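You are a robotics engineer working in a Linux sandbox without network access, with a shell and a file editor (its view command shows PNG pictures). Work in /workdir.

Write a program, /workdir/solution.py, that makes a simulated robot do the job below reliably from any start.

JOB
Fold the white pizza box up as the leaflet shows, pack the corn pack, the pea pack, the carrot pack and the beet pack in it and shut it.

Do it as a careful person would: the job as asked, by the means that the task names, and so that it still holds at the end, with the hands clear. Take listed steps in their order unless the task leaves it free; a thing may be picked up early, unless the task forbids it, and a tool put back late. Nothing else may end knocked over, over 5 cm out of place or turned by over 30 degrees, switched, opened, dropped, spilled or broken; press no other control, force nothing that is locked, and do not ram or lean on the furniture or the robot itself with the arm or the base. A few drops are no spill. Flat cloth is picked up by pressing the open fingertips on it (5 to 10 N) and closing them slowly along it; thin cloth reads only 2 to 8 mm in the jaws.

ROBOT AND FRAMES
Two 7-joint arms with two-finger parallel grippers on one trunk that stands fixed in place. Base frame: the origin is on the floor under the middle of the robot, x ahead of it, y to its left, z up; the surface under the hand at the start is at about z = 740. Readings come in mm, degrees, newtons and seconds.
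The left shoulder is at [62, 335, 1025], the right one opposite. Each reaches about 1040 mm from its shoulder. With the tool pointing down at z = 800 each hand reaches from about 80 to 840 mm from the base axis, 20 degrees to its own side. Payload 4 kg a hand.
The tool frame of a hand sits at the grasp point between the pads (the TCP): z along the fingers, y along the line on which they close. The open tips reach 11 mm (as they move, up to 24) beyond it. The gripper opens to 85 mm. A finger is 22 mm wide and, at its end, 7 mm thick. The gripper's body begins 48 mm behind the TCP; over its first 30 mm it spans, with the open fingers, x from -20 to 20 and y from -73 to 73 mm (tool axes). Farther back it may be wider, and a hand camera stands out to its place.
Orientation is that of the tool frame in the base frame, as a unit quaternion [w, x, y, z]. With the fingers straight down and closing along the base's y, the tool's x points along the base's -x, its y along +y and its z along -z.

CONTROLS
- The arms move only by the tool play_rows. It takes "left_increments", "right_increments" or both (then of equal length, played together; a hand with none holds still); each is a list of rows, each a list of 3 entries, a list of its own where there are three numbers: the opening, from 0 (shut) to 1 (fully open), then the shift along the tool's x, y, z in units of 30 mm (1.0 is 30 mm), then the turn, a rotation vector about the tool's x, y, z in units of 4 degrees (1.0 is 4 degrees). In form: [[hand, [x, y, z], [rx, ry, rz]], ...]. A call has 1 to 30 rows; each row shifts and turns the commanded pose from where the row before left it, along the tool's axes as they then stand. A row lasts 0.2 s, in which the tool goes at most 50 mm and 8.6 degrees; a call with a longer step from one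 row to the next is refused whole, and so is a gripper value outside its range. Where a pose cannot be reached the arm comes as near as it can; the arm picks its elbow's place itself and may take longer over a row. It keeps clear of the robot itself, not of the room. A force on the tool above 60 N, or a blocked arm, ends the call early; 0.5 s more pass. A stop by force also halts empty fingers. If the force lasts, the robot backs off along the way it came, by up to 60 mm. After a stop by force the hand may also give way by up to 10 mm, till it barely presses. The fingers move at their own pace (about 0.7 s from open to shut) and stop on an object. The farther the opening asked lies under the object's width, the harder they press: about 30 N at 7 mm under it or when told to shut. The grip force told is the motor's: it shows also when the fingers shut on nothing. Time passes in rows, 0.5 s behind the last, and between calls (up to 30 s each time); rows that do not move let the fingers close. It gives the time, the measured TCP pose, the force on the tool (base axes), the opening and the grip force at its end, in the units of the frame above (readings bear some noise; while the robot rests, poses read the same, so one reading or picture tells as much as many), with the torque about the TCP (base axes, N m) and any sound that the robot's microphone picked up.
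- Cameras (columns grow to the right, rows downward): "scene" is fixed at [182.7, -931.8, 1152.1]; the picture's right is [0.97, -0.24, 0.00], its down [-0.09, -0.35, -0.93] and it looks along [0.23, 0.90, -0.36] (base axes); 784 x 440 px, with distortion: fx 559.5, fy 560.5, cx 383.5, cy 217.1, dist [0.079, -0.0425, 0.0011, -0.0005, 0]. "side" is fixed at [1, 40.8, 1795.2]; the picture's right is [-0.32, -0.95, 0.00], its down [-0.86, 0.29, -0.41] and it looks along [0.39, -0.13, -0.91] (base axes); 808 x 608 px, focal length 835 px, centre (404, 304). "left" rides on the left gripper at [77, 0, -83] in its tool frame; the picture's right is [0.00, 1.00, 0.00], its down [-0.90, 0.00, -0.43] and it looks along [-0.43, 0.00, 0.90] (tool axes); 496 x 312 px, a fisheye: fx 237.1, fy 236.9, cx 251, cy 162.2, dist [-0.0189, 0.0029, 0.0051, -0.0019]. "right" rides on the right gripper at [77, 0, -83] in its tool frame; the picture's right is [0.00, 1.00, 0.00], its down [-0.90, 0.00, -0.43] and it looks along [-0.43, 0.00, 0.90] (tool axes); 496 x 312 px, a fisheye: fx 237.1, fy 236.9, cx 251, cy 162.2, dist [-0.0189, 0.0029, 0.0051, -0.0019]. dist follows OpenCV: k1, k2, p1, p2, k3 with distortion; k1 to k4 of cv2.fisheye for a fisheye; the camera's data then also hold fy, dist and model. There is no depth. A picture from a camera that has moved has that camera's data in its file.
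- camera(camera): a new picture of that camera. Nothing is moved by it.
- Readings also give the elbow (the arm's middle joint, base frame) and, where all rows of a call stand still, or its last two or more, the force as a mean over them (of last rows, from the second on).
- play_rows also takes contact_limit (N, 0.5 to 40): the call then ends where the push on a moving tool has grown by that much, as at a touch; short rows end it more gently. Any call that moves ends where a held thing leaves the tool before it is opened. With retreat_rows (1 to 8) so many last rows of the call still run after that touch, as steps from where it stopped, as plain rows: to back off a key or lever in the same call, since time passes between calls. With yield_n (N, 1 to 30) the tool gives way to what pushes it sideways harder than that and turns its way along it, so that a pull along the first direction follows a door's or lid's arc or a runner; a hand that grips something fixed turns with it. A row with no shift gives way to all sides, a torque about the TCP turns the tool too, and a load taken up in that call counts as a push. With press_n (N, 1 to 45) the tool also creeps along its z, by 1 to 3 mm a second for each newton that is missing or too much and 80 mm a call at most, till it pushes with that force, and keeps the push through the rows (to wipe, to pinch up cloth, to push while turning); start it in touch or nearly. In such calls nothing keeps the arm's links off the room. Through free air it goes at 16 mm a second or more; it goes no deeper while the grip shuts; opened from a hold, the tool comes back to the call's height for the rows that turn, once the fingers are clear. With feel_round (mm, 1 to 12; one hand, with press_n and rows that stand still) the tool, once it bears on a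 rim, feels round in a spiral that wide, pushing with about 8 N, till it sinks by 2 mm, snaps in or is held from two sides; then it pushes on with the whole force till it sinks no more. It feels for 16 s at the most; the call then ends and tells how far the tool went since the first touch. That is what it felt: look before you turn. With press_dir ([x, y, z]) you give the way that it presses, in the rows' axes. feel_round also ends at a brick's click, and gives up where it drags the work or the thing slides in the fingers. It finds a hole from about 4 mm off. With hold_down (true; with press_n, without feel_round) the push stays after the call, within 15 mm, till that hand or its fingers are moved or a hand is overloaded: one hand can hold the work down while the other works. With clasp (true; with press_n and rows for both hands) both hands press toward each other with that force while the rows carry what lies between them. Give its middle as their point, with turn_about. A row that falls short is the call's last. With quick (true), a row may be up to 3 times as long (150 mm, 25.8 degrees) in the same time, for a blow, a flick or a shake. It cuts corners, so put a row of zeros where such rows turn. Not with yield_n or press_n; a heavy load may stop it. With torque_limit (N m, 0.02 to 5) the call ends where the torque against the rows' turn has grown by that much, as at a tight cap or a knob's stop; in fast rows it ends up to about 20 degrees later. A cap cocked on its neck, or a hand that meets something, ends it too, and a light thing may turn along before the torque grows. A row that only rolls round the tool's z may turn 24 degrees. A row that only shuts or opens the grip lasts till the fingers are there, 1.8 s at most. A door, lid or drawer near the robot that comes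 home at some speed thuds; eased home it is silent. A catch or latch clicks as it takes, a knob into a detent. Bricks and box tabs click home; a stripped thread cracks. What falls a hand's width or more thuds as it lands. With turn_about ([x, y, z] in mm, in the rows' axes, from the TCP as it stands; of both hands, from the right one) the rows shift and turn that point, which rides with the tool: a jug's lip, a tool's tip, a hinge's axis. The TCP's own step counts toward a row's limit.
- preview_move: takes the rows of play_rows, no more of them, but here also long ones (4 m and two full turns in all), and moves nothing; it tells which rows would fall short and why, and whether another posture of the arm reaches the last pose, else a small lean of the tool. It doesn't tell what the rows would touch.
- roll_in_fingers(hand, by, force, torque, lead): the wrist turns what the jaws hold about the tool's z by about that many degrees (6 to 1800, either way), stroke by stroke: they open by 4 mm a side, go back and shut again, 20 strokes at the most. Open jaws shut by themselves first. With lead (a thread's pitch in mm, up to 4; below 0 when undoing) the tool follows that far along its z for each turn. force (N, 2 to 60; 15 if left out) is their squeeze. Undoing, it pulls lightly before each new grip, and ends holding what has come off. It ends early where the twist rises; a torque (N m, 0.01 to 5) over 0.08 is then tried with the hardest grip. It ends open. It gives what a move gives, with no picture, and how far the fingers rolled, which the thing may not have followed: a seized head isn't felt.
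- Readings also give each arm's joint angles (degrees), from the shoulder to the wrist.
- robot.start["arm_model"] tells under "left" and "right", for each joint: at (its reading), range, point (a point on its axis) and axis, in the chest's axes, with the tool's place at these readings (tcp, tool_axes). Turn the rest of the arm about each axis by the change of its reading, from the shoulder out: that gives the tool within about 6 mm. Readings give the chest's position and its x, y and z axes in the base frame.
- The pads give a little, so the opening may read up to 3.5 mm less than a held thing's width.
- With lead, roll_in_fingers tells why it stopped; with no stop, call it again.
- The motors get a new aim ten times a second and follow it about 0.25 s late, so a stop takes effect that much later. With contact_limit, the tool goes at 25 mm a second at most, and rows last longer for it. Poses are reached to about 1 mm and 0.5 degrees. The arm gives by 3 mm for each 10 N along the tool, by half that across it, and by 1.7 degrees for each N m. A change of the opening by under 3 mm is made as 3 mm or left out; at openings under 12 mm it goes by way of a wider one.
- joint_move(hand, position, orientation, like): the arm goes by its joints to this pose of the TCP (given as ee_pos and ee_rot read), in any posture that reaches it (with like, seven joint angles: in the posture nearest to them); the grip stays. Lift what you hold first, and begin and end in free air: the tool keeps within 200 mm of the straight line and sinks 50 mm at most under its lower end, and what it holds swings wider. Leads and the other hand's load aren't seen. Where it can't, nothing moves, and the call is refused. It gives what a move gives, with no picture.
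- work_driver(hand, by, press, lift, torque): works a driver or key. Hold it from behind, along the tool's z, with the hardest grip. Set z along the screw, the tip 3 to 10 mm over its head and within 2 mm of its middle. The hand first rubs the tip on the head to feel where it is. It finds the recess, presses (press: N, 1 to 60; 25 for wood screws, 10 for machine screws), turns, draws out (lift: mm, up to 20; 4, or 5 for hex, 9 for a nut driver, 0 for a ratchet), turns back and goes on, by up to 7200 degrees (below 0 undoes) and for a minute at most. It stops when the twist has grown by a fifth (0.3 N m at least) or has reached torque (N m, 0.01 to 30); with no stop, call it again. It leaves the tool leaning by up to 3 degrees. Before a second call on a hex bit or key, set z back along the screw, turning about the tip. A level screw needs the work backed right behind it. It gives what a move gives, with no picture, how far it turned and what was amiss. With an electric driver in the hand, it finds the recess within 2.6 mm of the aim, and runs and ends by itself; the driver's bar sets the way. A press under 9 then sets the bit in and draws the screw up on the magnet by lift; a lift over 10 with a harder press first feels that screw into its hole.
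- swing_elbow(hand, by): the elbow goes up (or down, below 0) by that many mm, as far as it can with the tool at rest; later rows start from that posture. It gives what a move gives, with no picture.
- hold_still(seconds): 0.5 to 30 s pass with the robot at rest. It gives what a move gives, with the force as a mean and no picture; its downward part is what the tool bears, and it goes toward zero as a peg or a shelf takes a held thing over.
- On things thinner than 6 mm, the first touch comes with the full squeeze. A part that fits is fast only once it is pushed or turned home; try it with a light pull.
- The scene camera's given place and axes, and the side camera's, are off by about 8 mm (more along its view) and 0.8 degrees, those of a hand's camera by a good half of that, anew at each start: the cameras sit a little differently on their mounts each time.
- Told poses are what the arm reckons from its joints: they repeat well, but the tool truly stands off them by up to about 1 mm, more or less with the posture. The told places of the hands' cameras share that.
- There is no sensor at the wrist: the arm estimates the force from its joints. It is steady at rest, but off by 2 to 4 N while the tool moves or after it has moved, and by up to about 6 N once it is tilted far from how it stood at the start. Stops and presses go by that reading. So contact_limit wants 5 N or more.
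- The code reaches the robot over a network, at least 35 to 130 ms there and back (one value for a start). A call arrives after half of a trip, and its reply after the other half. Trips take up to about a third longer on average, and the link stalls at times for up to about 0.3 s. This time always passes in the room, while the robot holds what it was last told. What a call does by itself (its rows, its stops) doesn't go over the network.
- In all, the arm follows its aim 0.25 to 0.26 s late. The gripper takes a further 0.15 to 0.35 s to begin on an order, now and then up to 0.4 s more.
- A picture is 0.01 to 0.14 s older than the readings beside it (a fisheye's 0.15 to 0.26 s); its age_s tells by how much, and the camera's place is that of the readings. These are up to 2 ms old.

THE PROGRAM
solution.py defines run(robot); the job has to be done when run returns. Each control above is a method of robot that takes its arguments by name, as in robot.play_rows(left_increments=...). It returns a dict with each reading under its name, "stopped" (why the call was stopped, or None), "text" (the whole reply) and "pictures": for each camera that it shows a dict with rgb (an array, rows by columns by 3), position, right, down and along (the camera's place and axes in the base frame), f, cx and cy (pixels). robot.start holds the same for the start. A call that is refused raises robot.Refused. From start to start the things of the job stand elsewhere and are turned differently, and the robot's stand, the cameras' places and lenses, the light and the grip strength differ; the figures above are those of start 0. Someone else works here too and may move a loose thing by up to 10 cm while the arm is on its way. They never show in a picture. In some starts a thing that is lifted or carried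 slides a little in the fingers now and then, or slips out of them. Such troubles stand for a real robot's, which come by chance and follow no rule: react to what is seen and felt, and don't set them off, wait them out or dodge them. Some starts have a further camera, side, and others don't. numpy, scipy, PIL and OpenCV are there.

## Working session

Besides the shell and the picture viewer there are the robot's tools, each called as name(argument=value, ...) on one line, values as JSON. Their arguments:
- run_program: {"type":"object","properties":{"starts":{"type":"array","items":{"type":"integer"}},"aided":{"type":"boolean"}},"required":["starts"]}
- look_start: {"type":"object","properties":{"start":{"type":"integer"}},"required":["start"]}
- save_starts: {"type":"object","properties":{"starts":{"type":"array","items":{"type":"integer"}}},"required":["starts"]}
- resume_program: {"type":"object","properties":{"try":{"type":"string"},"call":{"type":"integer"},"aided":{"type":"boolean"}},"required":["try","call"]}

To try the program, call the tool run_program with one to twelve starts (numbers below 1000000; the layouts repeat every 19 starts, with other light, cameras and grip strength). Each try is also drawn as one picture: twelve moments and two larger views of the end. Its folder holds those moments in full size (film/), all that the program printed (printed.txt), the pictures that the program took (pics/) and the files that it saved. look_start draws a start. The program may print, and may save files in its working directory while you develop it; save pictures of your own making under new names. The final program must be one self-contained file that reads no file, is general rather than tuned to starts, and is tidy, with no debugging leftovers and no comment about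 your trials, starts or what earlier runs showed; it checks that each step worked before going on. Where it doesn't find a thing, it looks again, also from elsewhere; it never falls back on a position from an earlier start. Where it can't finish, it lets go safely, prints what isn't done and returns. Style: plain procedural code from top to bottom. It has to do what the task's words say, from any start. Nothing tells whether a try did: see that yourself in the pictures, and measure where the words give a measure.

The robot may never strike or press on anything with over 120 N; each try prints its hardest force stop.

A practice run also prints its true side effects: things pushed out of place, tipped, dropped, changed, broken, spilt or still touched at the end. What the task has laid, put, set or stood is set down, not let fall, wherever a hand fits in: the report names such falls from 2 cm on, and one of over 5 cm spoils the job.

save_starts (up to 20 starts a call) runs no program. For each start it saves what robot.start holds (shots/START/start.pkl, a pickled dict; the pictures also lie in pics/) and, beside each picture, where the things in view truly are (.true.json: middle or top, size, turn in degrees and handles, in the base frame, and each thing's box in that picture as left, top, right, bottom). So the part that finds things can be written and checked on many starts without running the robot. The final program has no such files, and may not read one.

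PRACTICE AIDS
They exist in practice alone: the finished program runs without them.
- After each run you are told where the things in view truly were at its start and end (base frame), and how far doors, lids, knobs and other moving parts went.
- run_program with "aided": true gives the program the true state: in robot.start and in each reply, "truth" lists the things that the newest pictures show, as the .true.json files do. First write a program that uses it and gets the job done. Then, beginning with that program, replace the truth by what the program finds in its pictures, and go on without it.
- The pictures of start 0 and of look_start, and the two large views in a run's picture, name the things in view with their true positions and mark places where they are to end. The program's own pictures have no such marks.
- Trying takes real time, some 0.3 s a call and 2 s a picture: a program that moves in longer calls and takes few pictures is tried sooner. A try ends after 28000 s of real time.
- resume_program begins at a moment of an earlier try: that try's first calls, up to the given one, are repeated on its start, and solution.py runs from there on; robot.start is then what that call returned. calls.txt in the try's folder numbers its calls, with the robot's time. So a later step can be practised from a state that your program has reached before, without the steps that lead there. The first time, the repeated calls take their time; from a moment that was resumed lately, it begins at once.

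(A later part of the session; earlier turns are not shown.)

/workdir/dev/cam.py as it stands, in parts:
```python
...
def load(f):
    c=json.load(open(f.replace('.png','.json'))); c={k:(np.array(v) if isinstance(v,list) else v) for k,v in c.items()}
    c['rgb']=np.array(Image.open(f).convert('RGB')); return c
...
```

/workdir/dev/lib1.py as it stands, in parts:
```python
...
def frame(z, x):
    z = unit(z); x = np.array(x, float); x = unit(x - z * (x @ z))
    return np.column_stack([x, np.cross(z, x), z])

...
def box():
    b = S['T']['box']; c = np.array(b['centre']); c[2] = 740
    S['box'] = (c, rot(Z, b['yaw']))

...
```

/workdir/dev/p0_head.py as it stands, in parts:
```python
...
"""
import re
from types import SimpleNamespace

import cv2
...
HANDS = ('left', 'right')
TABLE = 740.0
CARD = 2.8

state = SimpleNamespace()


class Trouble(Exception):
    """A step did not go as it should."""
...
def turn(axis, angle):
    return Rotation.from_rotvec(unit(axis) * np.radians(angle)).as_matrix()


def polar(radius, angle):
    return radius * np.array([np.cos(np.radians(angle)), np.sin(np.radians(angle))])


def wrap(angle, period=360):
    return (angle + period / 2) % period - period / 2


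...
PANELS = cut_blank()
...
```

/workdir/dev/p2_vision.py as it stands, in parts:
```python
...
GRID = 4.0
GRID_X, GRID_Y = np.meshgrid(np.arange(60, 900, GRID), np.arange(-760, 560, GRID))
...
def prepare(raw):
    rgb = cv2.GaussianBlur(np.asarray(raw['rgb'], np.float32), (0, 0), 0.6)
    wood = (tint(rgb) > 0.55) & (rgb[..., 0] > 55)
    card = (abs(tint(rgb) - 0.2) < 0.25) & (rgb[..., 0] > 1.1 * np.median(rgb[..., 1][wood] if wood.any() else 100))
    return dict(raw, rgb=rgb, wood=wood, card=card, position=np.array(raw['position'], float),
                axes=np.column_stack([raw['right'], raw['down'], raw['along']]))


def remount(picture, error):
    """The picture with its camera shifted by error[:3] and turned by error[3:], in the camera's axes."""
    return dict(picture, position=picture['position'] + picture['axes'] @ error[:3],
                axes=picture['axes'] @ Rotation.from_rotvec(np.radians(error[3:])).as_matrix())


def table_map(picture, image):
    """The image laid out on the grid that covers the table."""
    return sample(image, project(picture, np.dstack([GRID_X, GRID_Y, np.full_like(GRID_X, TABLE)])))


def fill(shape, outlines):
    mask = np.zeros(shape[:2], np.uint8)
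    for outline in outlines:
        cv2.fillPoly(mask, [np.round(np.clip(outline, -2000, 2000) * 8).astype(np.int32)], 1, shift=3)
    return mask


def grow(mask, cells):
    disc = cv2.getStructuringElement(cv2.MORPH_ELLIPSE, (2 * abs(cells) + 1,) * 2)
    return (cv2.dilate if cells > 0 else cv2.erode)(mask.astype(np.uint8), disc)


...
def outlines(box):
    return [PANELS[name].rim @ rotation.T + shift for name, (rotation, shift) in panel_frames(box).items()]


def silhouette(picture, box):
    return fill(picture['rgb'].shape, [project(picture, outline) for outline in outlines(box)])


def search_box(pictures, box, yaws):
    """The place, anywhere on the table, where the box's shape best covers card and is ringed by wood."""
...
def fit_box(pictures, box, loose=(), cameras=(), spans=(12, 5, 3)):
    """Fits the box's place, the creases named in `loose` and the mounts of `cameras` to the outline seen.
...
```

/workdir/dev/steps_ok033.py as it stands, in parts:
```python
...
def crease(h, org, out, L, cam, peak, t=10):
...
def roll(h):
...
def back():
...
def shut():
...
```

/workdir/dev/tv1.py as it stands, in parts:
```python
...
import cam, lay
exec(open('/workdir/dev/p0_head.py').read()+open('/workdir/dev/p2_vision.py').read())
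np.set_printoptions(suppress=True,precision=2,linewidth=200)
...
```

```bash
cd /workdir && python3 - <<'E'
s=open('dev/p0_head.py').read()
s=s.replace("import re\nfrom types","import re\nfrom collections import namedtuple\nfrom types")
s=s.replace("state = SimpleNamespace()\n","Pose = namedtuple('Pose', 'position rotation opening')\nstate = SimpleNamespace()\n")
open('dev/p0_head.py','w').write(s)
E
cat > dev/p1_motion.py <<'E'


# ---------------------------------------------------------------- poses of the hands

def tool(camera_side, lean_to=U, lean=0):
    """The tool's axes with the fingers down, the camera on one side and the wrist leaning over."""
    return turn(np.cross(Z, lean_to), lean) @ np.column_stack([camera_side, np.cross(camera_side, Z), -Z])


def tip_reach(opening):
    """How far the fingertips stand beyond the TCP."""
    return np.interp(opening, [0, 20, 30, 40, 50, 60, 70, 85], [24, 24, 23.4, 22.5, 21, 18.9, 16.2, 11])


def from_box(point):
    return turn(Z, state.box['yaw']) @ point + [state.box['x'], state.box['y'], TABLE]


def to_box(point):
    return (point - from_box(np.zeros(3))) @ turn(Z, state.box['yaw'])


def place(point, rotation, opening, offset=(0, 0)):
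    """The pose that has the fingertips, or the spot `offset` beside their middle, at a point of the box frame."""
    rotation = turn(Z, state.box['yaw']) @ rotation
    return Pose(from_box(point) - rotation @ [*offset, tip_reach(opening)], rotation, opening)


def place_finger(point, rotation, opening, side, back=False):
    """The pose that has the tip of the finger on `side` at the point, with its pad or with its back."""
    return place(point, rotation, opening, (0, np.sign(rotation[:, 1] @ side) * (opening / 2 + 7 * back)))


# ---------------------------------------------------------------- moving the arms

UPRIGHT = {'left': [35, 20, 0, 95, 0, 65, -35], 'right': [5, 15, 0, 100, 0, 65, -5]}
LEANING = [15, 30, 0, 130, -85, 40, 60]
WRIST_STOP = {'left': -245, 'right': -160}


def call(control, **arguments):
    reply = getattr(state.robot, control)(**arguments)
    if 'left_ee_pos' in reply:
        state.reading = reply
    state.clicks += ''.join(re.findall('heard:.*', reply['text'])).count('click')
    return reply


def width(hand):
    return state.reading[hand + '_gripper_width']


def force(hand):
    """The force on the tool, in the box frame."""
    return state.reading[hand + '_ft_force'] @ turn(Z, state.box['yaw'])


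def measured(hand):
    opening = state.command[hand].opening if hand in state.command else np.clip(width(hand), 0, 85)
    rotation = Rotation.from_quat(np.roll(state.reading[hand + '_ee_rot'], -1)).as_matrix()
    return Pose(np.array(state.reading[hand + '_ee_pos'], float), rotation, opening)


def shifted(hand, by):
    """The hand's commanded pose, moved along the box frame's axes."""
    pose = state.command[hand]
    return pose._replace(position=pose.position + turn(Z, state.box['yaw']) @ by)


def row_to(hand, pose):
    """The row that takes the commanded pose to `pose`, or as far toward it as one row may."""
    position, rotation, _ = state.command[hand]
    shift = (pose.position - position) @ rotation
    twist = Rotation.from_matrix(rotation.T @ pose.rotation).as_rotvec()
    share = 1 / max(1, np.linalg.norm(shift) / 49, np.degrees(np.linalg.norm(twist)) / 8.5)
    shift, twist = share * shift, share * twist
    state.command[hand] = Pose(position + rotation @ shift, rotation @ Rotation.from_rotvec(twist).as_matrix(),
                               pose.opening)
    return [float(pose.opening / 85), (shift / 30).tolist(), (np.degrees(twist) / 4).tolist()]


def path(hand, poses, step=45, twist_step=8):
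    """The poses, one for each row, that lead from the commanded pose through `poses`."""
    steps = []
    for start, end in zip([state.command[hand], *poses], poses):
        shift = end.position - start.position
        twist = Rotation.from_matrix(start.rotation.T @ end.rotation).as_rotvec()
        count = int(np.ceil(max(1, np.linalg.norm(shift) / step, np.degrees(np.linalg.norm(twist)) / twist_step)))
        steps += [Pose(start.position + share * shift, start.rotation @ Rotation.from_rotvec(share * twist).as_matrix(),
                       end.opening) for share in np.arange(1, count + 1) / count]
    return steps


def play(paths, rest=0, **limits):
    """Plays each hand's path and `rest` still rows. With a limit given, a stop is an ordinary end."""
    paths = {hand: steps + steps[-1:] * (max(map(len, paths.values())) + rest - len(steps))
             for hand, steps in paths.items()}
    while any(paths.values()):
        rows = {hand + '_increments': [row_to(hand, pose) for pose in steps[:30]] for hand, steps in paths.items()}
        stopped = call('play_rows', **rows, **limits)['stopped']
        played = 30
        if stopped:
            # A stop takes the command from both hands, so a hand that was pressing has to be sent there again.
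            paths = {hand: paths.get(hand, [state.command[hand]] * max(map(len, paths.values()))) for hand in HANDS}
            paths = {hand: steps + steps[-1:] for hand, steps in paths.items()}
            state.command = {hand: measured(hand) for hand in HANDS}
            if limits:
                return
            if 'left the tool' not in stopped:
                raise Trouble('the arm was stopped: ' + stopped)
            row = re.search(r'row (\d+)', stopped)
            played = max(1, int(row.group(1)) - 1 if row else min(30, len(paths['left']) - 1))
        paths = {hand: steps[played:] for hand, steps in paths.items()}


def go(hand, *poses, step=45, twist_step=8, **options):
    play({hand: path(hand, poses, step, twist_step)}, **options)


def grip(hand, opening, rest=0):
    go(hand, state.command[hand]._replace(opening=opening), rest=rest)


def wrist_angle(hand, rotation):
    """The heading of the tool's camera side, counted from where the wrist runs into its stop."""
    side = rotation[:, 0] + rotation[2, 0] * (rotation[:, 2] - Z) / (1 - rotation[2, 2])
    return (np.degrees(np.arctan2(side[1], side[0])) - WRIST_STOP[hand]) % 360


def route(hand, goal, height):
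    """The path up to `height`, across and down to the goal, with the wrist turning the way that it can."""
    start = state.command[hand]
    up, over = (pose._replace(position=np.maximum(pose.position, [-np.inf, -np.inf, TABLE + height]))
                for pose in (start, goal))
    first, last = wrist_angle(hand, start.rotation), wrist_angle(hand, goal.rotation)
    between = [Pose(up.position + share * (over.position - up.position),
                    tool([*polar(1, WRIST_STOP[hand] + first + share * (last - first)), 0]), goal.opening)
               for share in np.linspace(0, 1, int(abs(last - first) // 80) + 2)[1:-1]]
    return path(hand, [up, *between, over, goal])


def travel(goals, height=120):
    """Takes the hands through free air to their goals and lets them come to rest there."""
    play({hand: route(hand, goal, height) for hand, goal in goals.items()}, rest=2)
    for hand, goal in goals.items():
        state.command[hand] = measured(hand)
        if np.linalg.norm(state.command[hand].position - goal.position) > 5:
            raise Trouble(f'the {hand} hand does not get where it should')


def swing(hand, pose, posture):
    """Takes the hand to the pose with its arm in the given posture."""
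    orientation = np.roll(Rotation.from_matrix(pose.rotation).as_quat(), 1)
    call('joint_move', hand=hand, position=pose.position.tolist(), orientation=orientation.tolist(), like=posture)
    state.command[hand] = measured(hand)


def press(hand, push):
    """Lowers the command of a hand that is in touch until it bears down with `push`."""
    for _ in range(3):
        felt = force(hand)[2]
        if abs(felt - push) < 0.1 * push:
            return
        sag = measured(hand).position[2] - state.command[hand].position[2]
        give = np.clip(sag / felt, 0.3, 0.6) if felt > 4 else 0.3
        go(hand, shifted(hand, -Z * give * (push - felt)), step=5)
E
grep -h "left the tool" runs/*/log.txt | sort | uniq -c | sort -rn | head -5; grep -h "stopped" runs/*/log.txt | grep -v "left the tool" | cut -c1-130| sort | uniq | head
```

```text
      4   stopped: stopped in row 3 (left hand): the held thing left the tool; the commanded pose is now the measured one
      1   stopped: stopped in row 2 (left hand): the held thing left the tool; the commanded pose is now the measured one
      1   stopped: stopped in row 1 (left hand): the held thing left the tool; the commanded pose is now the measured one
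  stopped: stopped in row 1 (left hand): the arm was blocked (hand on the other arm); the commanded pose is now the measu
  stopped: stopped in row 4 (left hand): the arm was blocked (hand on the other arm); the commanded pose is now the measu
  stopped: stopped in row 6 (left hand): the force on the tool passed its limit at 72 N (the readings are from after the 
  stopped: stopped in row 6 (right hand): the force on the tool passed its limit at 61 N (the readings are from after the
  stopped: stopped in row 6 (right hand): the force on the tool passed its limit at 68 N (the readings are from after the
  stopped: stopped in row 7 (left hand): the arm was blocked (upper arm on something outside); the commanded pose is now 
```

```bash
cd /workdir && cat > dev/p3_steps.py <<'E'


# ---------------------------------------------------------------- getting ready

def survey_pose(hand, heading, height, lean=0):
    side = np.array([*polar(1, heading), 0])
    middle = from_box(75 * V)[1] + (160 if hand == 'left' else -160)
    return Pose([420, middle, TABLE + height] - 15 * side, tool(side, -side, lean), 85)


def overview():
    """Takes both hands high over the table and returns what all cameras see from there."""
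    for hand in HANDS:
        position, rotation, opening = state.command[hand]
        inboard = np.clip(position, [0, -450, TABLE + 260], [450, 260, 2000])
        go(hand, Pose(np.r_[position[:2], inboard[2]], rotation, opening), Pose(inboard, rotation, opening))
    rightward = state.command['right'].position[1] > survey_pose('right', 0, 0).position[1]
    for hand in HANDS[::-1] if rightward else HANDS:
        swing(hand, survey_pose(hand, 0, 280, 12), UPRIGHT[hand])
    play({hand: [state.command[hand]._replace(opening=85)] for hand in HANDS})
    return look(*CAMERAS)


def survey():
    """Finds the flat blank, and from several views of it the true mount of each camera."""
    for _ in range(3):
        state.mounts = dict.fromkeys(CAMERAS, np.zeros(6))
        pictures = overview()
        box = search_box(pictures, state.box, range(0, 360, 4))
        for view in ((-85, 150), (0, 130, 20), (80, 150)):
            play({hand: path(hand, [survey_pose(hand, *view)]) for hand in HANDS}, rest=2)
            pictures += look(*HANDS)
        box, mounts, misses = fit_box(pictures, box, cameras=CAMERAS, spans=(20, 10, 5, 3))
        if np.sum(misses < 1) > 800 and all(fits(picture, box, mounts[picture['camera']]) for picture in pictures):
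            state.box, state.mounts = box, mounts
            return
    raise Trouble('the blank is not to be found')


def slide_box(pictures, preferred):
    """Slides the box to a free place where both hands can work on it."""
    state.spot = choose_spot(pictures, preferred)
    upright = tool(-U)
    for _ in range(8):
        if state.locked:
            grips = {'left': ([0, -83.3, 28], 40)}
        else:
            grips = {'left': ([0, -45, 0], 0), 'right': ([np.clip(from_box(240 * V)[0] - 400, -55, 0), 240, 0], 0)}
        if distance(state.box, state.spot) < 10:
            return
        travel({hand: place(point + 110 * Z, upright, opening) for hand, (point, opening) in grips.items()})
        if locate() > 12 or distance(state.box, state.spot) < 10:
            continue
        for height, step in ((10, 45), (-2, 5)):
            play({hand: path(hand, [place(point + height * Z, upright, opening)], step)
                  for hand, (point, opening) in grips.items()})
        grip('left', 0)
        start, paths = state.box, {hand: [] for hand in grips}
        for share in np.linspace(0, 1, int(distance(start, state.spot) // 10) + 3):
            state.box = dict(start, **{key: start[key] + share * (state.spot[key] - start[key]) for key in state.spot})
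            for hand, (point, _) in grips.items():
                paths[hand].append(place(point - 2 * Z, upright, 0))
        play(paths)
        grip('left', grips['left'][1])
        travel({hand: shifted(hand, 110 * Z) for hand in grips}, height=0)
        locate()
    if distance(state.box, state.spot) > 30:
        raise Trouble('the box cannot be slid to its working place')


# ---------------------------------------------------------------- folding

def hold(hand, u, v, push, brace=0):
    """Holds the card down with the shut fingers of one hand, leaning away from the other hand."""
    away = -1 if hand == 'left' else 1
    other = 'right' if hand == 'left' else 'left'

    def at(height):
        return place([u, v, height], tool(V, away * V, 25), 0, (11 * away, 0))

    travel({other: place([0, v - 205 * away, 130], tool(V), 85)})
    travel({hand: at(100)})
    if locate() > 25 or distance(state.box, state.spot) > 45:
        raise Trouble('the box has been moved')
    travel({hand: at(8)}, height=0)
    go(hand, at(-4), step=6)
    press(hand, push)
    if brace:
        go(hand, shifted(hand, brace * U))


def tries(hand, view, name, least):
    """Counts the tries at a crease, until the cameras show that it stays bent by `least`."""
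    for count in range(6):
        travel({hand: view}, height=105)
        if locate(name) > 15:
            raise Trouble('the box has been moved')
        if state.box[name] >= least:
            return
        if count < 5:
            yield count
    raise Trouble(f'the {name} does not stay folded')


def crease_poses(hinge, out):
    """Poses of a hand whose outer finger works across a crease, by that fingertip's place from the crease."""
    def at(spot, tilt, opening=85):
        return place_finger(hinge + spot[0] * out + spot[1] * Z, tool(V if out[0] else -U, out, tilt), opening, out)
    return at


def pry(hand, at, out, length, push):
    """Presses a finger's pad against the edge of a flat panel and lifts it by friction. Tells if it came up."""
    travel({hand: at((length + 7, 10), 3)}, height=105)
    travel({hand: at((length + 7, 4), 3)}, height=0)
    idle = force(hand) @ out
    radius = length - 0.6 * push
    go(hand, at((length + 7, -2), 3), at((radius, -2), 3), step=4)
    missing = push - (force(hand) @ out - idle)
    if missing > 1.5:
        radius -= 0.6 * missing
        go(hand, at((radius, -2), 3), step=4)
    for angles, step in (((6, 12, 18), 2), ((24, 30, 36), 2), ((42, 48, 54), 4)):
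        go(hand, *[at(polar(radius - min(3, a / 6), a), max(3, a / 3 - 3)) for a in angles], step=step)
    return force(hand) @ out - idle > 3


def fold_up(hand, name, v, peak, least):
    """Bends a side or a wing well past upright, so that it springs back to about upright."""
    piece = PANELS[name]
    at = crease_poses(piece.hinge * piece.out + v * V, piece.out)
    radius = piece.length - 9
    for count in tries(hand, place(65 * piece.out + [0, v, 115], tool(V), 85), name, least):
        if state.box[name] > 25:
            travel({hand: at((piece.length + 7, 15), 15)}, height=105)
        elif not pry(hand, at, piece.out, piece.length, 12 + count):
            continue
        go(hand, at(polar(radius, 58), 15), at(polar(radius + 2, 66), 15), step=8)
        state.box[name] = 66
        locate()
        go(hand, at(polar(radius + 2, 72), 15), step=8)
        grip(hand, 24)
        go(hand, *[at(polar(radius, a), 20, 24) for a in np.linspace(120, peak, 5)], step=8)
        call('hold_still', seconds=10)
        go(hand, *[at(polar(radius, a), 10, 24) for a in (130, 110, 90, 70)], at((18, 75), 10, 24), step=15)


def turn_ear_in(hand, side, end):
    """Sweeps an ear round its upright crease, low down where it does not tip the side over."""
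    s, e = (1 if side == 'near' else -1), (1 if end == 'back' else -1)

    def at(angle, height=None):
        cos, sin = polar(1, angle)
        radius, gap = np.interp(angle, [30, 90], [50, 44]), CARD / 2 + 7 * abs(cos) + 11 * abs(sin)
        return place([s * (84 - radius * sin + gap * cos), e * (83 + radius * cos + gap * sin),
                      height or np.interp(angle, [30, 90], [11, 22])], tool(V), 0)

    for _ in tries(hand, place([60 * s, 90 * e, 105], tool(V), 0), f'{side} {end} ear', 76):
        travel({hand: at(-30)}, height=105)
        go(hand, *map(at, (-15, 0, 15, 30, 45, *np.linspace(60, 158, 7))), step=12, rest=10)
        go(hand, *map(at, np.linspace(158, 75, 4)), at(75, 80), step=20)


def square_side(hand, side):
    """Pushes a side upright again after the work on its ears has pulled it outward."""
    s = 1 if side == 'near' else -1
    travel({hand: place([115 * s, -30, 30], tool(V), 0)}, height=105)
    go(hand, place([91 * s, -30, 30], tool(V), 0), step=8, rest=3)
    go(hand, place([110 * s, -30, 30], tool(V), 0), step=8)


def fold_sides():
    hold('right', -12, 40, 45, brace=3)
    fold_up('left', 'near side', -30, 146, 72)
    hold('left', 12, -35, 45, brace=-3)
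    fold_up('right', 'far side', 35, 146, 72)


def fold_back_ears():
    hold('left', 0, -35, 30)
    for side in ('far', 'near'):
        turn_ear_in('right', side, 'back')


def fold_front_ears():
    hold('right', 0, 35, 30)
    for side in ('far', 'near'):
        turn_ear_in('left', side, 'front')
        square_side('left', side)


def raise_front_wall():
    """Bends the inner wall until its edge stands off the table, then lifts the whole wall by that edge."""
    at, lift = crease_poses(-141 * V, -V), crease_poses(-86.7 * V, -V)
    for count in tries('left', place([0, -150, 130], tool(-U), 85), 'front wall', 25):
        if not pry('left', at, -V, 49.5, 8 + count):
            continue
        go('left', at(polar(48, 45), 10), at(polar(48, 30), 10), at((58, 12), 15), at((56, 2), 20), step=12)
        arc = [lift(spot, 20) for spot in ((86, 2), (81, 19), (72, 36), (50, 61), (26, 74), (0, 78), (-14, 77))]
        go('left', *arc, step=10, rest=10)
        go('left', *arc[5:2:-1], lift((80, 60), 20), lift((85, 110), 5), step=20)
        state.box['inner wall'] = 14


def roll_inner_wall():
    """With the front wall between the fingers, rolls the inner wall over the ears and down inside."""
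    def at(v, z, tilt, opening=46):
        return place_finger([-50, v, z], tool(-U, -V, tilt), opening, V)

    swing('left', at(-175, 130, 45), LEANING)
    go('left', at(-175, 66, 45), rest=3)
    go('left', at(-135, 66, 45), at(-100, 78, 45), at(-66, 79, 45), step=12)
    go('left', at(-56, 73, 45), at(-51.5, 62, 40), at(-51, 50, 35), step=5, twist_step=3)
    for pose in ((-53.5, 39, 20, 37), (-60, 33, 8, 28), (-74, 28, 0, 18), (-78.3, 22, 0, 10)):
        go('left', at(*pose), step=5, twist_step=3)


def press_tabs_home():
    """While the left hand keeps the rolled wall together, the right one presses it down into its slots."""
    def at(height):
        return place([62, -79, height], tool(V, V, 22), 0)

    travel({'right': at(70)}, height=100)
    go('right', at(54), step=6)
    for push in (15, 25, 35):
        press('right', push)
    grip('left', 0, rest=2)
    if state.clicks < 2:
        press('right', 45)
    go('right', at(80))
    grip('left', 40, rest=2)
    travel({'right': place([0, 130, 130], tool(V), 85)})
    go('left', place([-50, -83, 120], tool(-U), 40))
    swing('left', place([0, -83, 130], tool(-U), 40), UPRIGHT['left'])


def fold_front_wall():
    hold('right', 0, 35, 30)
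    raise_front_wall()
    roll_inner_wall()
    press_tabs_home()
    state.box.update({name: 90 for name in PANELS if re.search('side|front|wall top|inner', name)})
    locate('front wall', 'inner wall')
    state.locked = state.box['front wall'] > 82
    if not state.locked:
        raise Trouble('the tabs of the front wall are not home')


def fold_wings():
    hold('right', -15, 280, 45, brace=3)
    fold_up('left', 'near wing', 208, 160, 87)
    hold('left', 25, 178, 45, brace=-3)
    fold_up('right', 'far wing', 255, 160, 87)


def fold_flap():
    """Leaves the flap short of square: its spring against the front wall is what keeps the lid shut."""
    hold('left', 0, 160, 45)
    piece = PANELS['flap']
    at = crease_poses(piece.hinge * V - 35 * U, V)
    for count in tries('right', place([-35, 330, 115], tool(-U), 85), 'flap', 45):
        if state.box['flap'] > 25:
            travel({'right': at((piece.length + 7, 10), 15)}, height=105)
        elif not pry('right', at, V, piece.length, 12 + count):
            continue
        go('right', *[at(polar(33, a), 15) for a in (58, 70, 85, 100)], step=8)
        call('hold_still', seconds=5)
        go('right', *[at(polar(33, a), 30) for a in (80, 60, 40)], at((45, 70), 20), step=12)


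def on_lid(wall, lid, along, off):
    """The point `along` the lid and `off` its middle plane, with back wall and lid bent by these angles."""
    return np.r_[0, (86.6, CARD / 2) + polar(50.4, wall) + polar(along, wall + lid) + polar(off, wall + lid + 90)]


def raise_back_wall():
    """Lifts the lid by its flap until a finger fits under it, then pushes the back wall upright."""
    def on_wall(v, z):
        return place_finger([0, v, z], tool(-U, -V, 40), 0, -V, back=True)

    def on_flap(wall, lid, flap, radius=20, opening=0):
        point = on_lid(wall, lid, 162.5, 0) + np.r_[0, polar(radius, wall + lid + flap)]
        return place(point, tool(-U, V, 90 - wall - lid - flap), opening)

    def under_lid(wall, lid, along):
        lean = np.interp(wall + lid, [60, 130], [50, 10])
        return place(on_lid(wall, lid, along, -CARD / 2), tool(V, V, lean), 0, (-11, 0))

    travel({'left': place([0, -130, 130], tool(-U), 0)})
    swing('left', on_wall(-130, 130), LEANING)
    for _ in tries('right', place([0, 340, 170], tool(-U), 85), 'back wall', 25):
        travel({'left': on_wall(-84.5, 66)}, height=0)
        go('left', on_wall(-84.5, 48), step=6)
        press('left', 25)
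        if state.box['back wall'] + state.box['lid'] < 25:
            rest = state.box['back wall'], state.box['lid'], state.box['flap'] + 8
            travel({'right': on_flap(*rest, 60, 32)}, height=80)
            go('right', on_flap(*rest, 20, 32), step=15)
            grip('right', 0)
            lift = ((0, 8, 62), (0, 16, 60), (0, 24, 58), (5, 30, 56), (12, 33, 54), (20, 35, 52), (27, 35, 52),
                    (34, 35, 52), (42, 35, 52))
            go('right', *[on_flap(*bend) for bend in lift if sum(bend[:2]) > sum(rest[:2])], step=20, rest=10)
            go('right', *[on_flap(*bend, 56) for bend in ((36, 30), (30, 25), (25, 20), (20, 16))], step=20)
            grip('right', 32)
            go('right', on_flap(20, 16, 56, 70, 32), place([0, 340, 190], tool(-U), 85), rest=1)
            state.box.update({'back wall': 18, 'lid': 15})
            locate('back wall')
            if state.box['back wall'] + state.box['lid'] < 25:
                continue
        travel({'right': under_lid(10, 8, 200)}, height=150)
        stroke = ((10, 8, 140), (18, 15, 140), (25, 25, 140), (35, 32, 140), (45, 38, 142), (55, 42, 145),
                  (65, 44, 148), (74, 45, 150), (89, 36, 150))
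        go('right', *[under_lid(*bend) for bend in stroke], step=20, rest=15)
        go('right', *[under_lid(*bend, 148) for bend in ((74, 42), (60, 38), (48, 28), (36, 18), (28, 12))],
           under_lid(24, 10, 230), step=30)
        state.box['lid'] = 17
    go('left', on_wall(-90, 70), on_wall(-130, 130))
    swing('left', place([0, -130, 130], tool(-U), 0), UPRIGHT['left'])


# ---------------------------------------------------------------- packing and shutting

def over_pack(pack, height, opening):
    """The left hand across a pack's narrow side, with its tips `height` over the pack's underside."""
    rotation = tool([*polar(1, wrap(pack['yaw'] + 90, 180)), 0])
    return Pose(np.array([pack['x'], pack['y'], pack['bottom'] + height + tip_reach(PACK[0])]), rotation, opening)


def take_pack(name):
    pack = seek_pack(name)
    for _ in range(3):
        travel({'left': over_pack(pack, 85, 66)}, height=100)
        before, pack = pack, find_pack(look('left')[0], name)
        if not pack:
            raise Trouble(f'the {name} is not where it was')
        if np.hypot(pack['x'] - before['x'], pack['y'] - before['y']) < 15:
            break
    travel({'left': over_pack(pack, 28, 66)}, height=0)
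    go('left', over_pack(pack, 5, 66), step=12)
    grip('left', PACK[0] - 4)
    if abs(width('left') - PACK[0]) > 3:
        raise Trouble(f'the {name} is not between the fingers')


def put_pack_in(name):
    u, v = SLOTS[name]

    def at(height, forward=0):
        return place([u, v - forward, height], tool(-U), PACK[0])._replace(opening=PACK[0] - 4)

    take_pack(name)
    for _ in range(3):
        travel({'left': at(75, 4 * (v < 0))}, height=95)
        if width('left') < PACK[0] - 3:
            raise Trouble(f'the {name} has slipped out')
        if locate() < 10:
            break
    go('left', at(60, 4 * (v < 0)), at(24, 4 * (v < 0)), step=15)
    go('left', at(18, 4 * (v < 0)), at(15), at(10.5), step=4, contact_limit=8)
    grip('left', PACK[0] + 6)
    go('left', shifted('left', 65 * Z), step=15)
    travel({'left': place([u + 20, v, 110], tool(-U), 85)}, height=0)
    pack = find_pack(look('left')[0], name)
    if not pack or np.linalg.norm(to_box([pack['x'], pack['y'], TABLE]) - [u, v, 0]) > 10:
        raise Trouble(f'the {name} does not lie in its place')


def shut_lid():
    """The right hand's two fingers bring back wall and lid over, and the left hand tucks the flap in."""
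    def lead(v, z, lean):
        return place_finger([0, v, z], tool(-U, -V, lean), 0, V, back=True)

    def fork(v, z, lean, side):
        return place_finger([0, v, z], tool(-U, V, lean), 85, side)

    travel({'left': place([0, -130, 130], tool(-U), 0)})
    swing('left', lead(-125, 130, 40), LEANING)
    travel({'right': place([0, 340, 170], tool(-U), 85)})
    if locate() > 25:
        raise Trouble('the box has been moved')
    go('left', lead(-110, 44, 48))
    go('left', lead(-89, 44, 48), step=10)
    travel({'right': fork(230, 66, 38, -V)}, height=130)
    go('right', fork(120, 66, 38, -V), fork(80, 66, 36, -V), step=12)
    go('right', fork(57, 76, 34, -V), fork(34, 81, 32, -V), fork(88, 38, 31, V), step=10)
    go('left', lead(-120, 44, 48), lead(-125, 105, 25), lead(-98, 103, 25), step=20)
    go('left', lead(-88, 93, 25), lead(-78, 88, 25), lead(-66, 88, 25), step=5)
    shares = np.linspace(0.1, 1, 10)
    play({'left': [lead(-66, 88 - 28 * share, 25) for share in shares],
          'right': [fork(88, 38, 31 - 11 * share, V) for share in shares]})
    go('left', lead(-100, 64, 25), lead(-100, 100, 20), lead(-55, 100, 20), step=15)
    go('left', lead(-55, 52, 20), step=6)
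    call('hold_still', seconds=5)
    go('right', fork(110, 45, 20, V), fork(160, 130, 10, V), step=15)
    go('left', lead(-55, 70, 20), lead(-130, 130, 30), step=15)
    call('hold_still', seconds=5)
    state.box.update({'back wall': 88, 'lid': 93, 'flap': 87})
    locate('lid')
    if state.box['back wall'] + state.box['lid'] < 176:
        raise Trouble('the lid does not stay down')


# ---------------------------------------------------------------- the job

def let_go():
    """Sets down a pack that is still held, frees the card and draws both hands back."""
    if PACK[0] - 3 < width('left') and state.command['left'].opening == PACK[0] - 4:
        go('left', shifted('left', (TABLE + 28 - state.command['left'].position[2]) * Z), step=5, contact_limit=6)
    for hand in HANDS:
        if width(hand) > state.command[hand].opening + 1.5:
            grip(hand, min(85, width(hand) + 15))
    for hand in HANDS:
        position, rotation, opening = state.command[hand]
        back = max(0, TABLE + 200 - position[2])
        go(hand, Pose(position - back * rotation[:, 2], rotation, opening), step=20)


def do_step(work, preferred, afresh):
    """Does one step. After a mishap it looks at the whole table again and starts that step over."""
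    for attempt in range(4):
        try:
            if attempt or afresh:
                let_go()
                pictures = overview()
                locate(pictures=pictures)
                slide_box(pictures, preferred)
            return work()
        except (Trouble, state.robot.Refused) as trouble:
            print('Setback:', trouble)
    raise Trouble('it went wrong again and again')


def run(robot):
    state.robot, state.reading = robot, robot.start
    state.command, state.clicks, state.locked = {}, 0, False
    state.command = {hand: measured(hand) for hand in HANDS}
    tray_spot, lid_spot = dict(x=400, y=-130, yaw=180), dict(x=400, y=-45, yaw=180)
    state.box = dict.fromkeys(PANELS, 0) | tray_spot
    steps = [('fold the sides up', fold_sides, tray_spot),
             ('turn the back ears in', fold_back_ears, tray_spot),
             ('turn the front ears in', fold_front_ears, tray_spot),
             ('fold and lock the front wall', fold_front_wall, tray_spot),
             ('fold the wings', fold_wings, lid_spot),
             ('fold the flap', fold_flap, lid_spot),
             ('raise the back wall', raise_back_wall, lid_spot),
             *[(f'pack the {name}', partial(put_pack_in, name), lid_spot) for name in SLOTS],
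             ('shut the lid', shut_lid, lid_spot)]
    try:
        survey()
        last_spot = None
        while steps:
            _, work, spot = steps[0]
            do_step(work, spot, afresh=spot is not last_spot)
            last_spot = steps.pop(0)[2]
        print('The box is folded, packed and shut.')
    except (Trouble, robot.Refused) as trouble:
        print(f'Giving up: {trouble}. Not done:', ', '.join(step[0] for step in steps))
    let_go()
E
python3 - <<'E'
s=open('/workdir/dev/p0_head.py').read()
s=s.replace("from types","from functools import partial\nfrom types")
s=s.replace("CARD = 2.8\n","CARD = 2.8\nCAMERAS = ('left', 'right', 'scene')\nPACK = (47, 61, 18)\nSLOTS = {'corn pack': (35, 31), 'pea pack': (-35, 31), 'carrot pack': (35, -29), 'beet pack': (-35, -29)}\n")
open('/workdir/dev/p0_head.py','w').write(s)
E
cat > dev/p2b_track.py <<'E'

def fits(picture, box, error=np.zeros(6)):
    """Whether the picture shows hardly any wood where the box should be."""
    inside = grow(silhouette(remount(picture, error), box), -3) > 0
    return np.sum(grow(picture['wood'], -2)[inside]) <= 0.03 * inside.sum()


def distance(box, other):
    """About how far the box's parts lie from where they would at the other place."""
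    return np.hypot(box['x'] - other['x'], box['y'] - other['y']) + 2.5 * abs(wrap(box['yaw'] - other['yaw']))


def look(*cameras):
    return [dict(remount(prepare(call('camera', camera=name)['pictures'][name]), state.mounts[name]), camera=name)
            for name in cameras]


def choose_spot(pictures, preferred):
    """The place near the preferred one that leaves the most bare table round the box."""
    free = sum(table_map(picture, picture['wood'] | grow(silhouette(picture, state.box), 3)) for picture in pictures)
    taken = grow(grow(free < 0.5, -2), 2).astype(np.float32)
    shape = fill((241, 241), [points[:, :2] / GRID + 120
                              for points in outlines(dict(state.box, x=0, y=0, yaw=preferred['yaw']))])
    weights = sum(weight * grow(shape, cells) for cells, weight in ((2, 3.0), (5, 1.0), (9, 0.5)))
    cost = cv2.filter2D(taken, -1, weights) + np.hypot(GRID_X - preferred['x'], GRID_Y - preferred['y'])
    cell = np.unravel_index(np.argmin(cost), cost.shape)
    return dict(preferred, x=GRID_X[cell], y=GRID_Y[cell])
E
cat > dev/dbg.py <<'E'


# ================= DEV ONLY
import builtins, pickle, sys, time
np.set_printoptions(suppress=True, precision=1, linewidth=200)
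D = SimpleNamespace(T={}, looks=[], npic=0, ncall=0, old={}, last=[])
SHORT = {'far side': 'left side', 'near side': 'right side', 'far front ear': 'left front ear', 'near front ear': 'right front ear', 'far back ear': 'left back ear', 'near back ear': 'right back ear', 'front wall': 'front wall', 'wall top': 'wall top', 'inner wall': 'inner wall', 'back wall': 'back wall', 'lid': 'lid', 'far wing': 'left lid wing', 'near wing': 'right lid wing', 'flap': 'lid flap'}
AB = {n: ''.join(w[0] for w in n.split()).upper() for n in SHORT} | {'front wall': 'FRW', 'flap': 'FLAP', 'lid': 'LID'}
def log(*a):
    with open('log.txt', 'a') as f: builtins.print(*a, file=f)
def print(*a):
    builtins.print(*a); log('##', *a)
def absorb(r):
    for t in r.get('truth') or []: D.T[t['name'].replace('white pizza box', 'box')] = dict(t, n=D.ncall)
def true_box():
    if 'box' not in D.T: return None
    b = D.T['box']
    return dict(base=0, x=b['centre'][0], y=b['centre'][1], yaw=b['yaw'] % 360, **{n: D.T.get('box ' + t, {}).get('now', 0) for n, t in SHORT.items()})
def tru():
    b = true_box()
    if not b: return ''
    now = {AB[n]: round(b[n]) for n in SHORT}; now['box'] = '%d,%d/%d' % (b['x'], b['y'], b['yaw'])
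    for n in SLOTS:
        if n in D.T: now[n[:4]] = '%d,%d,%d/%d/%d' % (*D.T[n]['centre'], D.T[n]['yaw'], D.T[n].get('tilt', 0))
    t = ' '.join('%s=%s' % (k, v) for k, v in now.items() if D.old.get(k, 0) != v); D.old = now
    return t
_call = call
def call(control, **kw):
    if not D.ncall: absorb(state.robot.start)
    D.ncall += 1
    r = _call(control, **kw); absorb(r)
    if control == 'camera':
        D.last.append(D.npic); D.npic += 1; return r
    f = sys._getframe(1)
    while f.f_code.co_name in ('play', 'go', 'grip', 'travel', 'swing', 'press'): f = f.f_back
    fm = lambda v: ','.join('%.0f' % x for x in v)
    s = ''
    for h in HANDS:
        if h + '_increments' in kw or kw.get('hand') == h:
            m = measured(h)
            s += ' %s tip %s F %s w%.1f' % (h[0].upper(), fm(to_box(m.position + m.rotation[:, 2] * tip_reach(width(h)))), fm(force(h)), width(h))
            if control == 'joint_move': s += ' q ' + fm(r[h + '_joint angles'])
    if r['left_elbow'][1] > 370: s += ' ELBOW %d' % r['left_elbow'][1]
    log('%d %.0fs %s:%d' % (D.ncall, r['clock'], f.f_code.co_name, f.f_lineno - f.f_code.co_firstlineno) + s, tru(), *re.findall('heard:.*', r['text']), ('STOP ' + r['stopped'][:90]) if r.get('stopped') else '')
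    return r
def keep(kind, **kw):
    D.looks.append(dict(kind=kind, call=D.ncall, pics=D.last[-3:], truth=true_box(), T={k: v for k, v in D.T.items() if 'pack' in k}, age={n: D.ncall - D.T.get('box ' + t, {}).get('n', 0) for n, t in SHORT.items()}, mounts=dict(state.mounts), locked=state.locked, spot=getattr(state, 'spot', None), **kw))
    pickle.dump(D.looks, open('looks.pkl', 'wb'))
_locate = globals().get('locate'); _find_pack = globals().get('find_pack')
def locate(*names, pictures=None):
    pictures = pictures or look(*CAMERAS)
    before = dict(state.box); t0 = time.process_time()
    keep('box', names=names, before=before)
    t = true_box()
    if _locate:
        moved = _locate(*names, pictures=pictures)
    else:
        state.box = t; moved = distance(before, t)
    b = D.looks[-1]['after'] = dict(state.box)
    err = ' err %.1f,%.1f/%.1f ' % (b['x'] - t['x'], b['y'] - t['y'], b['yaw'] - t['yaw']) + ' '.join('%s%+.0f' % (AB[n], b[n] - t[n]) for n in SHORT if abs(b[n] - t[n]) > 4) if t else ''
    log('  LOOK %d %.1f,%.1f/%.1f moved %.1f' % (len(D.looks) - 1, b['x'], b['y'], b['yaw'], moved), *['%s:%.0f' % (AB[n], b[n]) for n in names], err, '(%.1fs)' % (time.process_time() - t0), tru())
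    return moved
def true_pack(name):
    t = D.T.get(name)
    return t and dict(x=t['centre'][0], y=t['centre'][1], yaw=t['yaw'], bottom=t['centre'][2] - 9)
def find_pack(picture, name, *a, **k):
    keep('pack', name=name, before=dict(state.box))
    p = _find_pack(picture, name, *a, **k) if _find_pack else true_pack(name)
    fm = lambda p: p and ' '.join('%.1f' % v for v in p.values())
    log('  PACK %d' % (len(D.looks) - 1), name, fm(p), 'true', fm(true_pack(name)))
    return p
if not _find_pack:
    def seek_pack(name):
        travel({'left': Pose(np.array([420, 190, TABLE + 230]), tool(U, -U, 12), 85)})
        return find_pack(look('left')[0], name)
_choose = choose_spot
def choose_spot(*a):
    s = _choose(*a); log('  SPOT', s['x'], s['y'], 'mounts', *state.mounts.values()); return s
E
cat > mk <<'E'
#!/bin/bash
# ./mk -> dev build with logging ; ./mk final -> clean ; ./mk extra.py -> dev + extra
cd /workdir/dev; cat p0_head.py p1_motion.py p2_vision.py p2b_track.py p3_steps.py > ../solution.py
[ "$1" = final ] || cat dbg.py $1 >> ../solution.py
cd ..; python3 -c "exec(open('solution.py').read())"; wc -l solution.py
E
chmod +x mk; ./mk; grep -o '"now": [-0-9.]*' shots/0/pics/000_side.true.json | head -2; python3 --version
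```

```text
997 solution.py
"now": -0.0
"now": -0.0
Python 3.13.15
```

```bash
cd /workdir && cat > /tmp/t.py <<'E'
import sys,pickle; sys.path.insert(0,'/workdir/dev')
exec(''.join(open('/workdir/dev/%s.py'%f).read() for f in ('p0_head','p2_vision','p2b_track')))
res=pickle.load(open('/tmp/cal.pkl','rb'))
for s,(P,b) in res.items():
    o=[]
    for p in P:
        inside = grow(silhouette(p, b), -3) > 0
        o.append(round(float(np.sum(grow(p['wood'], -2)[inside])/inside.sum()),3))
    state.box=b
    print(s,o,choose_spot([P[0],P[1],P[2],P[8]],dict(x=400,y=-130,yaw=180)))
E
python3 /tmp/t.py
```

```text
2 [0.0, 0.0, 0.0, 0.0, 0.0, 0.0, 0.0, 0.0, 0.0] {'x': np.float64(448.0), 'y': np.float64(-140.0), 'yaw': 180}
3 [0.0, 0.0, 0.0, 0.0, 0.0, 0.0, 0.0, 0.0, 0.0] {'x': np.float64(400.0), 'y': np.float64(-132.0), 'yaw': 180}
1 [0.0, 0.0, 0.0, 0.0, 0.0, 0.0, 0.0, 0.0, 0.0] {'x': np.float64(384.0), 'y': np.float64(-132.0), 'yaw': 180}
12 [0.0, 0.0, 0.0, 0.0, 0.0, 0.0, 0.0, 0.0, 0.0] {'x': np.float64(400.0), 'y': np.float64(-148.0), 'yaw': 180}
14 [0.0, 0.0, 0.0, 0.0, 0.0, 0.0, 0.0, 0.0, 0.0] {'x': np.float64(428.0), 'y': np.float64(-124.0), 'yaw': 180}
17 [0.0, 0.0, 0.0, 0.0, 0.0, 0.0, 0.0, 0.0, 0.0] {'x': np.float64(448.0), 'y': np.float64(-148.0), 'yaw': 180}
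```

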